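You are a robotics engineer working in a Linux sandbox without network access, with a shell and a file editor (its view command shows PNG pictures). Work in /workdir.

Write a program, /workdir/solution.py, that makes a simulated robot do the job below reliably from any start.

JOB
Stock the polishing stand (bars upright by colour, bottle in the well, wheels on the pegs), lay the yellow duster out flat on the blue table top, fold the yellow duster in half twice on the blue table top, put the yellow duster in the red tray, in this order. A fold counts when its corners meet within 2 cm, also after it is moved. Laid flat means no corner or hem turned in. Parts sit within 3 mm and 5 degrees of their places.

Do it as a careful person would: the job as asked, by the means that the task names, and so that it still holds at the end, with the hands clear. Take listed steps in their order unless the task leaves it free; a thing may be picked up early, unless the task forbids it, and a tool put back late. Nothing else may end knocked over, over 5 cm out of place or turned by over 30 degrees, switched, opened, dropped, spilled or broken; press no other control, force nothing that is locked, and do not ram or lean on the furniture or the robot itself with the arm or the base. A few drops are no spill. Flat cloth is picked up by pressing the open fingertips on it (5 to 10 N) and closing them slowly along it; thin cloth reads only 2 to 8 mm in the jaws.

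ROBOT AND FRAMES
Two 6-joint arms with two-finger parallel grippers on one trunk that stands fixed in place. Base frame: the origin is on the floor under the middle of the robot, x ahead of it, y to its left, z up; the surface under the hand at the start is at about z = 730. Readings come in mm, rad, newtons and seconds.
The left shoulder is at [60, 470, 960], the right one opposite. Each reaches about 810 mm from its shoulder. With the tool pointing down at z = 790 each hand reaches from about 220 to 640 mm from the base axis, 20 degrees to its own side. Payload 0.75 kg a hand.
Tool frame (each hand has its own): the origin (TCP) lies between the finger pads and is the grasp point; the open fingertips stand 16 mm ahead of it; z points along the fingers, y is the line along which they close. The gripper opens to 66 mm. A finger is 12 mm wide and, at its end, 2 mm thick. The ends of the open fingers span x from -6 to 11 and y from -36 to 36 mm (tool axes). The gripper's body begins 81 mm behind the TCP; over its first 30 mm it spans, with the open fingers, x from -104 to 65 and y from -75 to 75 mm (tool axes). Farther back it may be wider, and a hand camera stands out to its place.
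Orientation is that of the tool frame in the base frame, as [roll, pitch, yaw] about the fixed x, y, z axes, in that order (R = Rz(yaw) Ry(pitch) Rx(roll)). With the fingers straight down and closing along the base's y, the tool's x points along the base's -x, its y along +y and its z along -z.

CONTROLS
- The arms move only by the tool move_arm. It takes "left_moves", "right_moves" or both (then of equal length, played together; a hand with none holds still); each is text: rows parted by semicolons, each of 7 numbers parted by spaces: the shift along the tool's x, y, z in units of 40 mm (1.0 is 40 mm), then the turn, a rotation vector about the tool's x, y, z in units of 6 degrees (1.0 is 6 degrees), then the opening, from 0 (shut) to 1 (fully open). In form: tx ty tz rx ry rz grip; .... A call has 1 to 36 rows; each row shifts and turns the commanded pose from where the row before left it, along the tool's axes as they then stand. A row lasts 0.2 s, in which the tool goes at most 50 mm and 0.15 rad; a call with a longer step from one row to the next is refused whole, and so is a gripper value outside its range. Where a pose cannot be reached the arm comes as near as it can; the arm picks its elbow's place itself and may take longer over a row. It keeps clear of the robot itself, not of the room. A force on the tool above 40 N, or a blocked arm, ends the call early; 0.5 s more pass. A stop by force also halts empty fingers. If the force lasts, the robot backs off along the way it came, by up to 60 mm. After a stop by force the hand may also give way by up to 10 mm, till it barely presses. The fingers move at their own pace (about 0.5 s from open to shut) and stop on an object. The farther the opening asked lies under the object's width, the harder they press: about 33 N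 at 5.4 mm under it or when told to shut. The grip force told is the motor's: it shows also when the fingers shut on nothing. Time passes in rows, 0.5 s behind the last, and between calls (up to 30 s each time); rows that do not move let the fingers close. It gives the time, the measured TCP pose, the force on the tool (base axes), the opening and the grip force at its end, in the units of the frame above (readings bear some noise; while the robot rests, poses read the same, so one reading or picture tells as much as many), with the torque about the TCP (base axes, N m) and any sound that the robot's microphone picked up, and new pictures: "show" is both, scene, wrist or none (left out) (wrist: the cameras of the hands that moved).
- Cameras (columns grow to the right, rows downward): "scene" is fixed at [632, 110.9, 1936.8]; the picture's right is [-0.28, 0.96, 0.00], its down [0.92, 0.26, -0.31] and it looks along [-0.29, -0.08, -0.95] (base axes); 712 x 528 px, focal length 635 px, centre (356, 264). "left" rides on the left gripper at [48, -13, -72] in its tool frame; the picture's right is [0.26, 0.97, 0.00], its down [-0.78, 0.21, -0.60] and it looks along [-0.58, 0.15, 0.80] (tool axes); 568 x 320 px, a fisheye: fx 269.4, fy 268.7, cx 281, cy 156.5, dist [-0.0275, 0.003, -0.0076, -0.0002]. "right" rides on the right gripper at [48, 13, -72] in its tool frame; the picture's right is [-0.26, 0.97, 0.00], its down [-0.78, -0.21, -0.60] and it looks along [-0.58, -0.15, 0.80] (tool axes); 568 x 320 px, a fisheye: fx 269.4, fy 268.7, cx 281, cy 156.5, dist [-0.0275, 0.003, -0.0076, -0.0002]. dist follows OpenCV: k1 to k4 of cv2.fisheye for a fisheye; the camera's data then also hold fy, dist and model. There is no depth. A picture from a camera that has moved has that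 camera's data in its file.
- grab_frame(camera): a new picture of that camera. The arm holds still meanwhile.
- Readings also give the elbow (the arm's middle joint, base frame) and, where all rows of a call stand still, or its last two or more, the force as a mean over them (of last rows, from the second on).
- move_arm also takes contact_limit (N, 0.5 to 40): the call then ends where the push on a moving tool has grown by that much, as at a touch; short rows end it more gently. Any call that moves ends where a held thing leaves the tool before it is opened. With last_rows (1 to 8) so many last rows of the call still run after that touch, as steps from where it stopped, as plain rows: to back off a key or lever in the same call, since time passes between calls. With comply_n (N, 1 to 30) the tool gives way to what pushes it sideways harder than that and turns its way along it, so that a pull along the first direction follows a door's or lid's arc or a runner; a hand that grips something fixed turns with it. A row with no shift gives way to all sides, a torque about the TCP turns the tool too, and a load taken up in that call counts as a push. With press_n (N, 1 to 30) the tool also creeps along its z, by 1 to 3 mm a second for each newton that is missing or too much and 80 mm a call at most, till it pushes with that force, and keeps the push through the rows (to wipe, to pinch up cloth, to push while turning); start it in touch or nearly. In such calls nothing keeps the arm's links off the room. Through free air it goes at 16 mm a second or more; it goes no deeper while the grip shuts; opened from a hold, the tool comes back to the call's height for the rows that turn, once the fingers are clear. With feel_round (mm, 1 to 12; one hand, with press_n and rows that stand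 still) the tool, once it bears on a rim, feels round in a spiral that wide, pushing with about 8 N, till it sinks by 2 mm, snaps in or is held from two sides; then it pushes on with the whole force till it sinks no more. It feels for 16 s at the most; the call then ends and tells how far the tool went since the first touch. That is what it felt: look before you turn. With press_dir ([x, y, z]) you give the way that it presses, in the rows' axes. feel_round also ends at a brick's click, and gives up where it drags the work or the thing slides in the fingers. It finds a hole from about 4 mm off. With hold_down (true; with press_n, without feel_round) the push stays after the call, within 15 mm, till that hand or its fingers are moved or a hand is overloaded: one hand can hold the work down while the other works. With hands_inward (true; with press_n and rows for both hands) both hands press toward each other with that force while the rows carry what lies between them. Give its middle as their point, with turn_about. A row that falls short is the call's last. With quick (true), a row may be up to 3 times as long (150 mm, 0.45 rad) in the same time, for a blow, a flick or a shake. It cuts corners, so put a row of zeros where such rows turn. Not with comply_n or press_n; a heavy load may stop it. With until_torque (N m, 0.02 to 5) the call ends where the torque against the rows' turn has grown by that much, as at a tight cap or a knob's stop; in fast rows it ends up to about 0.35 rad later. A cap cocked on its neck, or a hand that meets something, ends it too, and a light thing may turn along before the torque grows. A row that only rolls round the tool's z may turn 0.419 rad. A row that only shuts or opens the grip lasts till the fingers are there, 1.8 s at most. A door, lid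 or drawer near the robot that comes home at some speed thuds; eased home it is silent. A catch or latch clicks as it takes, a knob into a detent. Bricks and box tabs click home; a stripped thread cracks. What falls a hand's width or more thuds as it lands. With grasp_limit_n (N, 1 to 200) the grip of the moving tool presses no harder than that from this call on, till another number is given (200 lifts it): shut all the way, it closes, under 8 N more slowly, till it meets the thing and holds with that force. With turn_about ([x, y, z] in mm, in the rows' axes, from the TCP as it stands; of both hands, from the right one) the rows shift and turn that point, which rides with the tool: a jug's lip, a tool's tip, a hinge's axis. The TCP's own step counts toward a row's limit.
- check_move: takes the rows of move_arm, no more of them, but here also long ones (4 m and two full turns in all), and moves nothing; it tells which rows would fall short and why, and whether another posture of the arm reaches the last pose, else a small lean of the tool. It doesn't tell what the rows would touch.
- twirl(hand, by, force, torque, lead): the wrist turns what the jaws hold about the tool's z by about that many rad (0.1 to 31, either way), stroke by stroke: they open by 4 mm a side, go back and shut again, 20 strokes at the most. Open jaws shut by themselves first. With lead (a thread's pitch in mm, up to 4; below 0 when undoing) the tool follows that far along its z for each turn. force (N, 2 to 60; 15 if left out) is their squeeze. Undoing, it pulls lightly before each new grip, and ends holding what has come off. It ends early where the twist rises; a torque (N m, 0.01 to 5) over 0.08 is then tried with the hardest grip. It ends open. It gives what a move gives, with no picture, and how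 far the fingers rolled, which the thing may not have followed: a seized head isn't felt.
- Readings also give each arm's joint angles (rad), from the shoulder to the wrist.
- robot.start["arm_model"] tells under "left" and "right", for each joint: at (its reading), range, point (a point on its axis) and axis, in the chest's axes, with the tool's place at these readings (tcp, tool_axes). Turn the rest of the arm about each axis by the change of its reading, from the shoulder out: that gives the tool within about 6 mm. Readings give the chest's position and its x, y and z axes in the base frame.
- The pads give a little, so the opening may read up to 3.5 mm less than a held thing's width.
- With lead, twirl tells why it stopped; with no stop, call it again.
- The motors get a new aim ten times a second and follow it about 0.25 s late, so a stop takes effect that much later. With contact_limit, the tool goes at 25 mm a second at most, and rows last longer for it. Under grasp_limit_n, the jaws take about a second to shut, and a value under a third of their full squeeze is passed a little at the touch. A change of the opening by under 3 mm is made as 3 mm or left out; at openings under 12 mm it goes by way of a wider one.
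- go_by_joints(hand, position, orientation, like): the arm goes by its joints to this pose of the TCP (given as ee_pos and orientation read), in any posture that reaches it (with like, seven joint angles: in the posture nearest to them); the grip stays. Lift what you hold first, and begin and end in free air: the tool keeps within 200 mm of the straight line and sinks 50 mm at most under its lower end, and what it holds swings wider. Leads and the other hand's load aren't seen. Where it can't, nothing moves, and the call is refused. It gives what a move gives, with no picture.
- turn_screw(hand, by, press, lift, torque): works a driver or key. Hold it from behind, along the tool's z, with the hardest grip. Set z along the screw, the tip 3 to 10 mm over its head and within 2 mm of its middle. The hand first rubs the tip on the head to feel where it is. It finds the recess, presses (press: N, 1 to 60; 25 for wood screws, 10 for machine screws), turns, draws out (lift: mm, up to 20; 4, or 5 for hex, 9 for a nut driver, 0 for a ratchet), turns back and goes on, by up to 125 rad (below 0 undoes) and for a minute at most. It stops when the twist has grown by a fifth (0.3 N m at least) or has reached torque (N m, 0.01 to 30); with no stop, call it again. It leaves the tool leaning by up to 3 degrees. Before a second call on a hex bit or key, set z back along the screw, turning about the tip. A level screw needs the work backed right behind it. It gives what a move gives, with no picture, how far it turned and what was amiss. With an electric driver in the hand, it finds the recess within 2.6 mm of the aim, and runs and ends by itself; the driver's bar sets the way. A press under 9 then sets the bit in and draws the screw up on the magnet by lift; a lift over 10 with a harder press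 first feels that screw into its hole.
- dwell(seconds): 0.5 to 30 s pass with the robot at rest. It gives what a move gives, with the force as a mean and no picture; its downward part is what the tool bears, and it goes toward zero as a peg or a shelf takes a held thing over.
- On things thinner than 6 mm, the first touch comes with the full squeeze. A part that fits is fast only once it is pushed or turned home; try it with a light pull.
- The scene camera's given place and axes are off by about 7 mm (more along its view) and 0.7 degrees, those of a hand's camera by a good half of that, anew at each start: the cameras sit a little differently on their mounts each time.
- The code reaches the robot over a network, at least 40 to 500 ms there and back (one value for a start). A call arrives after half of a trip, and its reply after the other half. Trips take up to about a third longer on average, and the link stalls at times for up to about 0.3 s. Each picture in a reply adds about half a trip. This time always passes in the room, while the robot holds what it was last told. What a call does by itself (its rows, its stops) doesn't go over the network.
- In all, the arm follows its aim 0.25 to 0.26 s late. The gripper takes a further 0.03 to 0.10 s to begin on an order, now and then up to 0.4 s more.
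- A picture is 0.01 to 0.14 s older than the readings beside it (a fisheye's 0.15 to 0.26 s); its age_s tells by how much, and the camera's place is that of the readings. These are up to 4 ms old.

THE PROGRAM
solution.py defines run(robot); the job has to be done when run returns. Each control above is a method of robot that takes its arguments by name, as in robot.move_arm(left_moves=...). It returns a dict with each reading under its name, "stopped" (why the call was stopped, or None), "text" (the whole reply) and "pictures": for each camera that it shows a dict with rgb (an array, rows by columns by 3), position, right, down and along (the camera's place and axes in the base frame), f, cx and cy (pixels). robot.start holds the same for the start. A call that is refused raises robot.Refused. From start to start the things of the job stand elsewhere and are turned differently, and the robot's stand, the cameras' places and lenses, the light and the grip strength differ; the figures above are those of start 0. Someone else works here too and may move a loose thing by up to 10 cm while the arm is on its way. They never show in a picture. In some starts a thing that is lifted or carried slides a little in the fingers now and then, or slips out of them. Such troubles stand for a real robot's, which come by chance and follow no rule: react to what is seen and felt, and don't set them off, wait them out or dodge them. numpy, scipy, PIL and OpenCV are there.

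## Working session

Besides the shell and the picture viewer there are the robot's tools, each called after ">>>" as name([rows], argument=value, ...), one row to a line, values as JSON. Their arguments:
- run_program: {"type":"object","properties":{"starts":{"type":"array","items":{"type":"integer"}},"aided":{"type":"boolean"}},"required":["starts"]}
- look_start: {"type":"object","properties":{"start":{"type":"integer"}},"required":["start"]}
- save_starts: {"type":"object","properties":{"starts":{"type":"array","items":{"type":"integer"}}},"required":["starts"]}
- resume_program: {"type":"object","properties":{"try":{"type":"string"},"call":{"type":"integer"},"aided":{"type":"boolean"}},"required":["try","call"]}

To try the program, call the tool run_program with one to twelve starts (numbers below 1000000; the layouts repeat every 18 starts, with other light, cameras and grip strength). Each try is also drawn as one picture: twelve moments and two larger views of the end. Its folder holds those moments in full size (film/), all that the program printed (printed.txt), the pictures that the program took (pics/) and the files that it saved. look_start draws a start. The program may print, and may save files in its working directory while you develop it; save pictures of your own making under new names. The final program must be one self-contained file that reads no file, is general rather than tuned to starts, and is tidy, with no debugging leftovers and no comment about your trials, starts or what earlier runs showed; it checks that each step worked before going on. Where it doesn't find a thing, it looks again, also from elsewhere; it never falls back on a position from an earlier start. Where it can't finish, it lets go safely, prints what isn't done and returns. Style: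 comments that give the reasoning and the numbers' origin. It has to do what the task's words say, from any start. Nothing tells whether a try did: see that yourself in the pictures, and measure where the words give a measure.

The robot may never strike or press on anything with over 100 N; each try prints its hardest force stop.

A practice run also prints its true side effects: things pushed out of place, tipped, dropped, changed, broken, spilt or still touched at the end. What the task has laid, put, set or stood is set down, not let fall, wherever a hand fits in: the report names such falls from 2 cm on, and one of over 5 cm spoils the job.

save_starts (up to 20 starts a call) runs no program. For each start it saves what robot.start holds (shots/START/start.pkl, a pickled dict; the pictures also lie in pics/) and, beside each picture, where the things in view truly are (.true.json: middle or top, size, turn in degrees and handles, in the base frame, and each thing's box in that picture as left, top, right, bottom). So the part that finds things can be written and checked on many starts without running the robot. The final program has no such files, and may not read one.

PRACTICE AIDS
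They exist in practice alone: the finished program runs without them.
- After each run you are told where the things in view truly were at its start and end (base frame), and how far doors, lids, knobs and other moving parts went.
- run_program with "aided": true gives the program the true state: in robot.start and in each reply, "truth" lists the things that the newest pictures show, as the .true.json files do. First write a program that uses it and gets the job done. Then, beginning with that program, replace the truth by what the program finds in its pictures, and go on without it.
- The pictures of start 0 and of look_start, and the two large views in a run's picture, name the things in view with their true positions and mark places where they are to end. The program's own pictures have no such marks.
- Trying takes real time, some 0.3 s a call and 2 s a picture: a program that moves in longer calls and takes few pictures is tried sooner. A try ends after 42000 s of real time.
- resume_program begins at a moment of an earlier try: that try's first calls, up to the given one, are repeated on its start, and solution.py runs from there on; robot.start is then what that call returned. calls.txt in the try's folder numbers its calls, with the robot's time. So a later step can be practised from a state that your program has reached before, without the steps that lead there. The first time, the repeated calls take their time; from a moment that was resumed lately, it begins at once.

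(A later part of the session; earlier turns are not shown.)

```bash
cd /workdir && wc -l src/*.py dev/folds.py dev/debug.py dev/exp.py && cat b.sh build.py
```

```text
   103 src/00_head.py
   218 src/10_arm.py
   219 src/20_vision.py
   296 src/30_world.py
   218 src/40_parts.py
    78 src/45_room.py
   365 src/50_stock.py
   232 src/55_cloth.py
   254 src/60_hands.py
   326 src/70_duster.py
   119 src/80_fold.py
    35 src/90_job.py
   295 dev/folds.py
    93 dev/debug.py
    40 dev/exp.py
  2891 total
#!/bin/sh
cat dev/exp.py dev/folds.py dev/$1.py > /tmp/main.py && python3 build.py /tmp/main.py
import sys,glob,re
parts=sorted(glob.glob('/workdir/src/*.py'))
txt='\n\n'.join(open(p).read().strip('\n')+'\n' for p in parts)
open('/workdir/dev/lib.py','w').write(txt)
if len(sys.argv)>1:
    txt+='\n\n'+open('/workdir/dev/debug.py').read()+'\n\n'+open(sys.argv[1]).read()
else:
    txt='\n'.join(l for l in txt.split('\n') if not (l.endswith('# dbg') or re.match(r'\s*(note|cloth_truth|checkpoint|spy_corner)\(',l)))
    compile(txt,'solution','exec')
open('/workdir/solution.py','w').write(txt)
```

```bash
cd /workdir && cat src/80_fold.py src/90_job.py src/60_hands.py
```

```text
# ---------------------------------------------------------------- folding, and the tray

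HALF = SIDE / 2
SPINE_SPAN = 46.0                       # a pinch this wide bends the duster sharply where the first fold is to be
OUTSIDE = 7.0                           # a finger that is to catch an edge sets down so far from it, for the camera's error
SKEW = -8 * DEG                         # laid so turned, the strip has its right end within the left hand's reach


class Folder(Spreader):

    def fold_across(self, cloth):
        """The first fold. Both hands lift the duster by its middle line, so that the halves hang down evenly
        and no corner is bent in the jaws. Then they draw it back onto the table, with the hems trailing."""
        middle, ahead, _ = cloth.frame()
        corners = cloth.quad()
        right, left = (corners[np.argsort(side * corners @ left_of(ahead))[:2]].mean(0) for side in (1, -1))
        across = unit(left - right)
        centre, width = cloth.chord((left + right) / 2, across, 24)
        pair = self.best_pair(*(self.pinch_options(arm, centre + side * (width / 2 - 8) * across, across, (0,), SPINE_SPAN)
                                for arm, side in zip(self.arms, (1, -1))))
        if not pair:
            self.slide(cloth, -angle_of(ahead), self.bed - (5, 8))
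            raise Lost
        # A little tension, and the slack that the duster lay with, keep the fold straight between the hands.
        apart = self.pinch_both(*pair[1:], SPINE_SPAN, together=True) + 4 + np.clip(0.7 * (SIDE - width), 0, 6)
        # At both ends of the strip there has to be room for a finger: beside the stand, and beside the tray's rim.
        end = np.array([PLATFORM_X + 110, np.clip(100, self.lane[0] + HALF + 37, self.lane[1] - HALF - 29)])
        hang, way = HALF - SPINE_SPAN / 2 + 3, rot_z(SKEW)[:2, 0]
        # The hems touch down at once and are swept 60 mm along the table, so that they can't turn under.
        # Then the hands come down on the arc on which a chain that drags on the table is just taut.
        start = end + (hang + 60) * way
        lay = [(hang + 48, hang + 2), (hang, 0.86 * hang), (0.72 * hang, 0.72 * hang), (0.45 * hang, 0.56 * hang),
               (0.2 * hang, 0.32 * hang), (3, 22), (0, 9)]
        self.carry_both([at(middle, 0.6 * hang), at(middle, hang + 25), at(start, hang + 25)], apart, 15, yaw=SKEW)
        self.carry_both([at(end + step * way, height) for step, height in lay], apart, 14, yaw=SKEW)
        self.let_go(*self.arms)

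    def straddle(self, arm, edge, inward, thickness, span=60.0):
        """Take all the layers at an edge: one finger pins them, while the other comes from outside and
        pushes them up into a ridge. A pinch from above would get the top layer only."""
        level = self.pinch_pose(arm, edge + (span / 2 - OUTSIDE) * inward, left_of(inward), span=span)
        if level is None:
            raise Lost
        # The inner finger stands on the pressed layers, and the outer one has to graze the table all the same.
        pin = at(edge + (span - OUTSIDE) * inward, thickness)
        pose = self.pinning(pin, level.R, -inward, span, thickness)
        self.touch(arm, pose, span, PRESS)
        pin, widths = pin + arm.pose.p - pose.p, closing(span, 5)
        self.stroke(arm, [self.pinning(pin, level.R, -inward, max(width, 6), thickness) for width in widths], widths, PRESS)
        note("pinched", arm.name, pin - (0, 0, 730), tips(arm) - pin, arm.width)
        self.check_hold(arm)

    def fold_along(self, cloth):
        """The second fold: the left hand brings the strip's right end onto its left end."""
        arm, (middle, ahead, size) = self.left, cloth.frame()
        (edge, out), (end, way) = (cloth.end(side * left_of(ahead), size[0], middle, 90) for side in (-1, 1))
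        self.straddle(arm, cloth.nearest(edge - 5 * ahead), -out, 2.4)
        # That may have drawn the strip along. The distance to its free end tells how much of it is in the jaws.
        end = end - 5 * ahead + self.duster(2 * LAYER).beyond(end, way) * way
        start, heading = tips(arm)[:2], heading_of(arm.pose)
        tab = SIDE - (end - start) @ way
        run, free = end - tab * way - start, HALF - tab
        # The hand tips over forward, so that the loose corners fall ahead of it and aren't bent back on the strip.
        # It gives up its lean for that, which would straighten the wrist. On a higher arc the resting half would be dragged.
        lean, side = np.arcsin(arm.pose.R[:2, 2] @ rot_z(heading)[:2, 0]), -np.sign(cross(rot_z(heading)[:2, 0], way))
        arc = [(0.06, 29, 9), (0.25, 0.78 * free, 36), (0.45, 0.95 * free, 60), (0.6, 0.9 * free, 60), (0.78, 0.67 * free, 60),
               (0.95, 38, 47), (1, 18, 35)]
        rows = paced([(*tips(arm), 0), *((*at(start + part * run, height), 1.5 * pitch) for part, height, pitch in arc)], 13)[1:]
        leans = np.interp(np.arange(len(rows)), (0, 8), (lean, np.clip(lean, -5 * DEG, 5 * DEG)))
        note("tab", tab, run, lean / DEG)
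        self.bear({arm: [tips_at(row[:3], heading, lean, side * row[3] / 1.5 * DEG) for row, lean in zip(rows, leans)]})
        # The lower finger stays while the jaws open. Then the upper one combs the end forward.
        upper, widths = arm.pose.R[:, 1] * np.sign(arm.pose.R[2, 1]), np.array([13.0, 22.0])
        self.play({arm: [arm.pose.moved(upper * width / 2) for width in widths]}, {arm: widths})
        self.go(arm, arm.pose.moved(np.r_[30 * way, 6]), arm.pose.moved(np.r_[50 * way, 25]), speed=10)
        self.go(arm, hovering(arm.pose, FLIGHT), speed=15)

    def into_tray(self, cloth):
        """Take the packet by its open end, where the jaws keep the corners together, and draw it into the tray."""
        arm, (middle, ahead, size) = self.left, cloth.frame()
        edge, out = cloth.end(left_of(ahead), size[0], middle, 60)
        self.straddle(arm, cloth.nearest(edge), -out, 4.0)
        way, start = self.tray.R[:2, 1], tips(arm)[:2]
        end = self.tray.p[:2] + (10 + (start - middle) @ out) * way
        # Hung up, the layers would shift on each other. So the packet slides over the rim.
        self.carry(arm, [at(start, 45), at(start + 30 * out, 65), at(end - 50 * way, 60), at(end - 10 * way, 35), at(end, 20)],
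                   heading_of(arm.pose) + angle_of(way) - angle_of(out), 12)
        # The ridge in the jaws has shifted them too. That goes back if one finger pins them while the other lets it down.
        self.press(arm, PRESS, 10)
        pin, level, widths = tips(arm) - np.r_[arm.width / 2 * way, 0], arm.pose.R, np.linspace(13, 53, 8)
        self.stroke(arm, [self.pinning(pin, level, way, width, 0.0) for width in widths], widths, PRESS)
        self.go(arm, hovering(arm.pose, FLIGHT), speed=15)

    def in_tray(self, cloth):
        return np.abs(self.tray.inv()(np.c_[cloth.outline, np.zeros(len(cloth.outline))])[:, :2]).max() < TRAY_HALF

    def fold_and_stow(self, cloth):
        """Take the flat duster through both folds and into the tray. False if it has to be spread anew."""
        # Each step with the height at which the outline then lies, and the test that it has to pass.
        steps = [(self.fold_across, 2 * LAYER, lambda cloth: cloth.folded(SIDE)),
                 (self.fold_along, 3 * LAYER, lambda cloth: cloth.folded(HALF)),
                 (self.into_tray, 3 * LAYER + TRAY_FLOOR, lambda cloth: cloth.folded(HALF) and self.in_tray(cloth))]
        as_before = lambda cloth: cloth.flat(BLUNT + 4)
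        for step, height, worked in steps:
            for _ in range(4):
                try:
                    step(cloth)
                except Lost:
                    note("LOST", step.__name__, [l.split(", in ")[1] for l in traceback.format_exc().split("\n") if ", in " in l][1:])
                    pass
                self.release()
                cloth = self.duster(height)
                report(self, step.__name__, cloth, worked(cloth))  # dbg
                if worked(cloth) or not as_before(cloth):
                    break
            if not worked(cloth):
                return False
            as_before = worked
        return True
# ---------------------------------------------------------------- the job

def see_to_stand(world):
    """Stock the stand. Returns what isn't done."""
    try:
        world.stock()
    except Failed as reason:
        world.park()
        return [str(reason)]
    return []


def see_to_duster(world):
    """Spread, fold and stow the duster, anew if a fold comes out untidy. Returns what isn't done."""
    try:
        while not world.fold_and_stow(world.spread()):
            pass
    except (Failed, Lost):
        return ["the duster is not folded twice and in the tray"]
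    return []


def run(robot):
    world = Folder(robot)
    try:
        world.calibrate()
        if not any(world.find_tray(world.look()) for _ in range(3)):
            raise Failed("the tray was not found")
        see_to_stand(world)
        # The duster has been swung about beside the stand, so that is checked once more in the end.
        undone = see_to_duster(world) + see_to_stand(world)
    except (Failed, robot.Refused) as reason:
        undone = ["the job: %s" % reason]
    for words in undone:
        print("Not done:", words)
# ---------------------------------------------------------------- pinching and carrying cloth

PINCH = np.array([TIP_X, 0.0, TIP])     # where the fingertips meet, in the tool frame
SPAN = 36.0                             # the opening with which a pinch begins; from less the cloth slips out
PRESS = 6.0                             # N; with the joints' friction the fingertips then press about 9
TILTS = np.arange(-24, 79, 3) * DEG
# Corner points of what the hand has within the box of its body: bracket, rails, camera, wrist and fingers.
HAND_SHAPE = np.vstack([box_points(-104, 0, -42, 42, -111, -81), box_points(-28, 28, -75, 75, -111, -81),
                        box_points(30, 72, -34, 34, -110, -61), box_points(-45, 45, -45, 45, -260, -140),
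                        box_points(-2, 9, -20, 20, TIP, TIP)])


class Lost(Exception):
    """A hand did not get the duster, or no longer has it."""


def tips_at(point, heading, lean=0.0, pitch=0.0, roll=0.0):
    """A hand with its fingertips at a point, and the ridge in its jaws along `heading`. The fingers swing from
    straight down by `lean` along the ridge, which leaves the jaws level, and then by `pitch` to its left."""
    R = rot(pitch * rot_z(heading)[:, 0]) @ hand_turn(heading, lean) @ rot_z(-roll)
    return Pose(point - R @ PINCH, R)


def reaching(arm, point, heading, least=-np.inf, roll=0.0):
    """Such poses for each of the TILTS in the arm's plane, with no less lean than `least`."""
    off = bearing(arm, point) - heading
    leans = np.maximum(least, np.arcsin(np.sin(TILTS) * np.cos(off)))
    pitches = np.arctan(np.tan(TILTS) * np.sin(off))
    return [tips_at(point, heading, lean, pitch, roll) for lean, pitch in zip(leans, pitches)]


def least_lean(apart):
    """Hands that face each other have to lean apart by so much, or their brackets meet."""
    return min(36 * DEG, (255 - apart) * 0.22 * DEG)


def tips(arm):
    return arm.pose(PINCH)


def holding(arm):
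    return 0.8 < arm.width < 16         # empty jaws read 0, a pinch of the duster 2 and more


def closing(span, step):
    """Openings, one for each row, that shut the jaws slowly. They take no small steps under 12 mm."""
    return np.r_[np.linspace(span, 13, int(span / step) - 1)[1:], 0, 0]


def angle_of(way):
    return np.arctan2(way[1], way[0])


def left_of(way):
    return np.array([-way[1], way[0]])


def bearing(arm, point):
    """The heading from the shoulder to a point: leaning this way lengthens the reach most."""
    return angle_of(point[:2] - arm.shoulder[:2])


def heading_of(pose):
    """The heading that a hand has when it is set upright by the shortest turn."""
    axis = np.cross(pose.R[:, 2], -UP)
    return angle_of(-rot(unit(axis) * np.arctan2(norm(axis), -pose.R[2, 2])) @ pose.R[:, 0])


def hands_gaps(lefts, rights):
    """The gap between the hands for each pair of these poses: the widest slab that fits between them."""
    yaw = angle_of(lefts[0](PINCH) - rights[0](PINCH))
    normals = np.array([(rot_z(yaw + turn * DEG) @ rot_y(tilt * DEG))[:, 0]
                        for turn in (-30, 0, 30) for tilt in range(-45, 46, 15)]).T
    left, right = (np.array([pose(HAND_SHAPE) for pose in poses]) @ normals for poses in (lefts, rights))
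    return (left.min(1)[:, None] - right.max(1)).max(2)


def forearm_gap(arm, pose, other):
    """How near the other hand, at its pose, is to the axis of this arm's forearm."""
    return norm(np.linspace(*arm.joints_at(arm.solve(pose)), 12)[:, None] - other(HAND_BODY)).min()


def paced(stations, speed):
    """One row of numbers for each row of a move through these stations."""
    lengths = np.r_[0, np.cumsum(norm(np.diff(stations, axis=0)) + 1e-3)]
    marks = lengths[-1] * np.r_[0, eased(lengths[-1] / speed)]
    return np.array([np.interp(marks, lengths, column) for column in np.transpose(stations)]).T


def flinging(end, way, start, run, length):
    """The points, one for each row, at which the fingertips fling out what hangs `length` below them, and lay it down.

    Let straight down, its lower end would as likely turn under as not. So the hands go along `way` for half of its
    swing, from `start` to `run` beyond the `end`, and drop as it whips out ahead of them. Then they draw it back, slowly
    lest it slide on. The numbers are those that opened the worst curled ends in a model of a hanging chain.
    """
    low = 0.54 * length
    swing = [(start, length + 40), (0.47 * start + 0.53 * run, length + 22), (run, length + 40), (run - 32, min(length, low + 122))]
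    drag = paced([(run - 46, low), (0.56 * (run - 46), 0.8 * low), (0.24 * (run - 46), 0.45 * low), (8, 24), (0, 9)], 28)
    return [at(end + step * way, height) for step, height in [*swing, *drag]]


class Pincher(Stocker):
    rolls = None                        # by how much each hand, as it pinched, was turned from facing the other

    def carried(self, arm, options, quick_rows):
        """A path through one of each row's poses: it tilts the hand as little and as smoothly as the reach and
        the things around allow. The first row of `options` is where the hand stands."""
        offs = np.array([rotvec(arm.pose.R @ pose.R.T) for pose in options[0]])
        first = np.argmin(norm(offs))
        columns, body = self.obstacles(), hand_points(8)
        change, calm_rows = np.abs(TILTS - TILTS[:, None]), len(options) - 1 - quick_rows
        totals, rows, choices, joints = 9 * change[first], [], [], []
        for k, poses in enumerate(options[1:], 1):
            askew = rot(offs[first] * max(0.0, 1 - k / max(12, 0.6 * calm_rows)))     # what the hand is turned otherwise goes out on the way
            rows.append([Pose(pose(PINCH) - askew @ pose.R @ PINCH, askew @ pose.R) for pose in poses])
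            joints.append(np.array([arm.solve(pose) for pose in rows[-1]]))
            rooms = np.minimum(joints[-1] - arm.low, arm.high - joints[-1]).min(1)
            gaps = np.array([min(columns.clearance(pose(body)), pose(HAND_BODY)[:, 2].min() - TABLE_Z) for pose in rows[-1]])
            steps = change + 99 * (change > (7 if k <= calm_rows else 19) * DEG)
            if k > calm_rows:           # a joint turns 0.4 rad in a row; for more, the row lasts longer
                steps = steps + 20 * (np.abs(joints[-1][:, None] - joints[-2]).max(2) - 0.36).clip(0)
            choices.append((totals + steps).argmin(1))
            totals = (totals + steps).min(1) + 0.3 * np.abs(TILTS) + 100 * (0.05 - rooms).clip(0) + 0.3 * (15 - gaps).clip(0)
        path, k = [], totals.argmin()
        for poses, choice in zip(rows[::-1], choices[::-1]):
            path.insert(0, poses[k])
            k = choice[k]
        gap, room = min(columns.clearance(pose(body)) for pose in path), min(arm.room(pose) for pose in path)  # dbg
        if gap < 8 or room < 0: note("CARRY TIGHT", arm.name, gap, room)  # dbg
        return path

    def carry(self, arm, points, heading=None, speed=22.0, fling=()):
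        """Take the fingertips through the points, and then through those of a `fling`, one in each row.
        By the last of the former the hand is turned to `heading`, or else in line with the arm."""
        points = paced([tips(arm), *points], speed)
        near, far = bearing(arm, points[0]), bearing(arm, points[-1])
        headings = np.linspace(near + wrap(heading_of(arm.pose) - near),
                               far + (0.0 if heading is None else wrap(heading - far)), len(points))
        rows = [*zip(points, headings), *((point, headings[-1]) for point in fling)]
        self.bear({arm: self.carried(arm, [reaching(arm, *row) for row in rows], len(fling))}, len(fling))

    def carry_both(self, middles, apart, speed=22.0, toe=0.0, fling=(), yaw=0.0):
        """The same for the middle between both hands' fingertips. By the second point the hands are so far apart
        and side by side, facing `yaw`. With `toe` they turn the ends of what they hold away from the robot."""
        left, right = tips(self.left), tips(self.right)
        undone = np.maximum(0.0, 1 - np.arange(len(middles) + 1) / 2)
        yaws, spans = yaw + undone * wrap(angle_of(left - right) - np.pi / 2 - yaw), apart + undone * (norm(left - right) - apart)
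        stations = [*paced(np.c_[[(left + right) / 2, *middles], 200 * yaws, spans], speed),     # a turn counts 200 mm a rad
                    *((*point, 0.0, apart) for point in fling)]
        paths = {arm: self.carried(arm, [
            reaching(arm, (x, y, z) + side * span / 2 * rot_z(turn / 200)[:, 1], turn / 200 - side * np.pi / 2,
                     least_lean(span), self.rolls[arm.name] - side * toe) for x, y, z, turn, span in stations], len(fling))
            for arm, side in zip(self.arms, (1, -1))}
        gap = min(hands_gaps([a], [b]).min() for a, b in zip(*paths.values()))  # dbg
        if gap < 10: note("HANDS TIGHT", gap)  # dbg
        self.bear(paths, len(fling))

    def bear(self, paths, quick_rows=0):
        """Play paths, their last rows in a quick call, and make sure that the hands still hold."""
        count = len(next(iter(paths.values()))) - quick_rows
        for part, options in [(slice(count), {})] + [(slice(count, None), {"quick": True})] * (quick_rows > 0):
            if self.play({arm: path[part] for arm, path in paths.items()}, **options):
                raise Lost
            self.check_hold(*paths)

    def check_hold(self, *arms):
        if not all(holding(arm) for arm in arms):
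            raise Lost

    def pinch_options(self, arm, spot, along, turns, span):
        """(cost, pose) for the ways to pinch at a spot, with the ridge turned from the direction `along` by
        one of `turns`. Upright and unturned is best."""
        columns, points, ahead = self.obstacles(), hand_points(span), bearing(arm, spot)
        options = []
        for turn, flip in itertools.product(np.multiply(turns, DEG), (0, np.pi)):
            heading = angle_of(along) + turn + flip
            off = abs(wrap(heading - ahead))
            for lean in np.arange(-36, 37, 6) * DEG if off < 150 * DEG else ():
                pose = tips_at(at(spot, 0), heading, lean)
                if min(arm.room(pose), arm.room(hovering(pose, 75))) > 0.02:
                    gap = min(columns.clearance(pose(points)), columns.clearance(hovering(pose, 75)(points)))
                    if gap > 4:
                        options.append((1.5 * abs(lean) + lean ** 2 + abs(turn) + 0.25 * off - min(gap, 20) / 20, pose))
        return options

    def pinch_pose(self, arm, spot, along, turns=(0,), span=SPAN):
        """The best of those poses, or None."""
        options = self.pinch_options(arm, spot, along, turns, span)
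        return min(options, key=lambda option: option[0], default=(0, None))[1]

    def best_pair(self, lefts, rights):
        """Of both hands' options, the cheapest pair (cost, left pose, right pose) that leaves room between the
        hands, and with which the wrists can turn till the hands are side by side; or None."""
        if not lefts or not rights:
            return None
        turn = wrap(np.pi / 2 - angle_of(lefts[0][1](PINCH) - rights[0][1](PINCH)))
        costs = [np.array([cost + 99 * (abs(wrap(heading_of(pose) - bearing(arm, pose.p)) + turn) > 145 * DEG)
                           for cost, pose in options]) for arm, options in zip(self.arms, (lefts, rights))]
        lefts, rights = ([pose for _, pose in options] for options in (lefts, rights))
        totals = costs[0][:, None] + costs[1] + 99 * (hands_gaps(lefts, rights) < 15) + abs(turn) / 2
        for i, k in zip(*np.unravel_index(totals.argsort(axis=None), totals.shape)):
            if totals[i, k] > 50 or abs(turn) > 112 * DEG:
                return None
            # Closer than 65 mm the robot takes the arms to meet.
            if min(forearm_gap(self.left, lefts[i], rights[k]), forearm_gap(self.right, rights[k], lefts[i])) > 70:
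                return totals[i, k], lefts[i], rights[k]
        return None

    def pinch_both(self, left, right, span=SPAN, together=False):
        """Pinch at both poses, the nearer one first, since the other arm reaches over it. Returns their distance.

        Closing `together`, both hands press before either draws the duster out of shape.
        """
        facing = angle_of(left(PINCH) - right(PINCH))
        self.rolls = {"left": heading_of(left) - facing - np.pi, "right": heading_of(right) - facing}
        for arm, pose in sorted(zip(self.arms, (left, right)), key=lambda pair: pair[1].p[0]):
            if together:
                self.touch(arm, pose, span, PRESS)
            else:
                self.pinch(arm, pose, span)
        if together:
            widths = closing(span, 5)
            if self.hold_still({arm: widths for arm in self.arms}, len(widths), grasp_limit_n=200):
                self.hold_still({arm: 0 for arm in self.arms}, 2)       # the ridge shifting in the jaws can stop them
            note("pinched both", self.left.width, self.right.width)
            self.check_hold(*self.arms)
        return norm(tips(self.left) - tips(self.right))

    def touch(self, arm, pose, span, force):
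        """Come down on the table at a pose, the fingers `span` apart."""
        if pose is None:
            raise Lost
        self.fly(arm, hovering(pose, 75), opening=span)
        self.go(arm, hovering(pose, 18), speed=15)
        self.play({arm: [pose.raised(9)]})
        self.press(arm, force, 8)
        note("pressed", arm.name, tips(arm), arm.pose.p - pose.p, arm.force, "heading", heading_of(pose) / DEG, "lean", np.arccos(min(1, -pose.R[2, 2])) / DEG)

    def stroke(self, arm, path, widths, force):
        """Go through a path on the table while the fingertips keep pressing."""
        self.play({arm: path}, {arm: widths}, pressing=True, press_n=force, press_dir=list(arm.aim_R.T @ -UP), grasp_limit_n=200)

    def pinch(self, arm, pose, span=SPAN):
        """Press the open fingertips on the table at a pose and close them."""
        self.touch(arm, pose, span, PRESS)
        widths = closing(span, 6)
        self.stroke(arm, [arm.pose] * len(widths), widths, PRESS)
        note("pinched", arm.name, arm.pose.p - pose.p, arm.force, arm.width)
        self.check_hold(arm)

    def let_go(self, *arms):
        self.hold_still({arm: 24.0 for arm in arms}, 2)
        self.play({arm: line(arm.pose, hovering(arm.pose, FLIGHT), 15) for arm in arms})
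```

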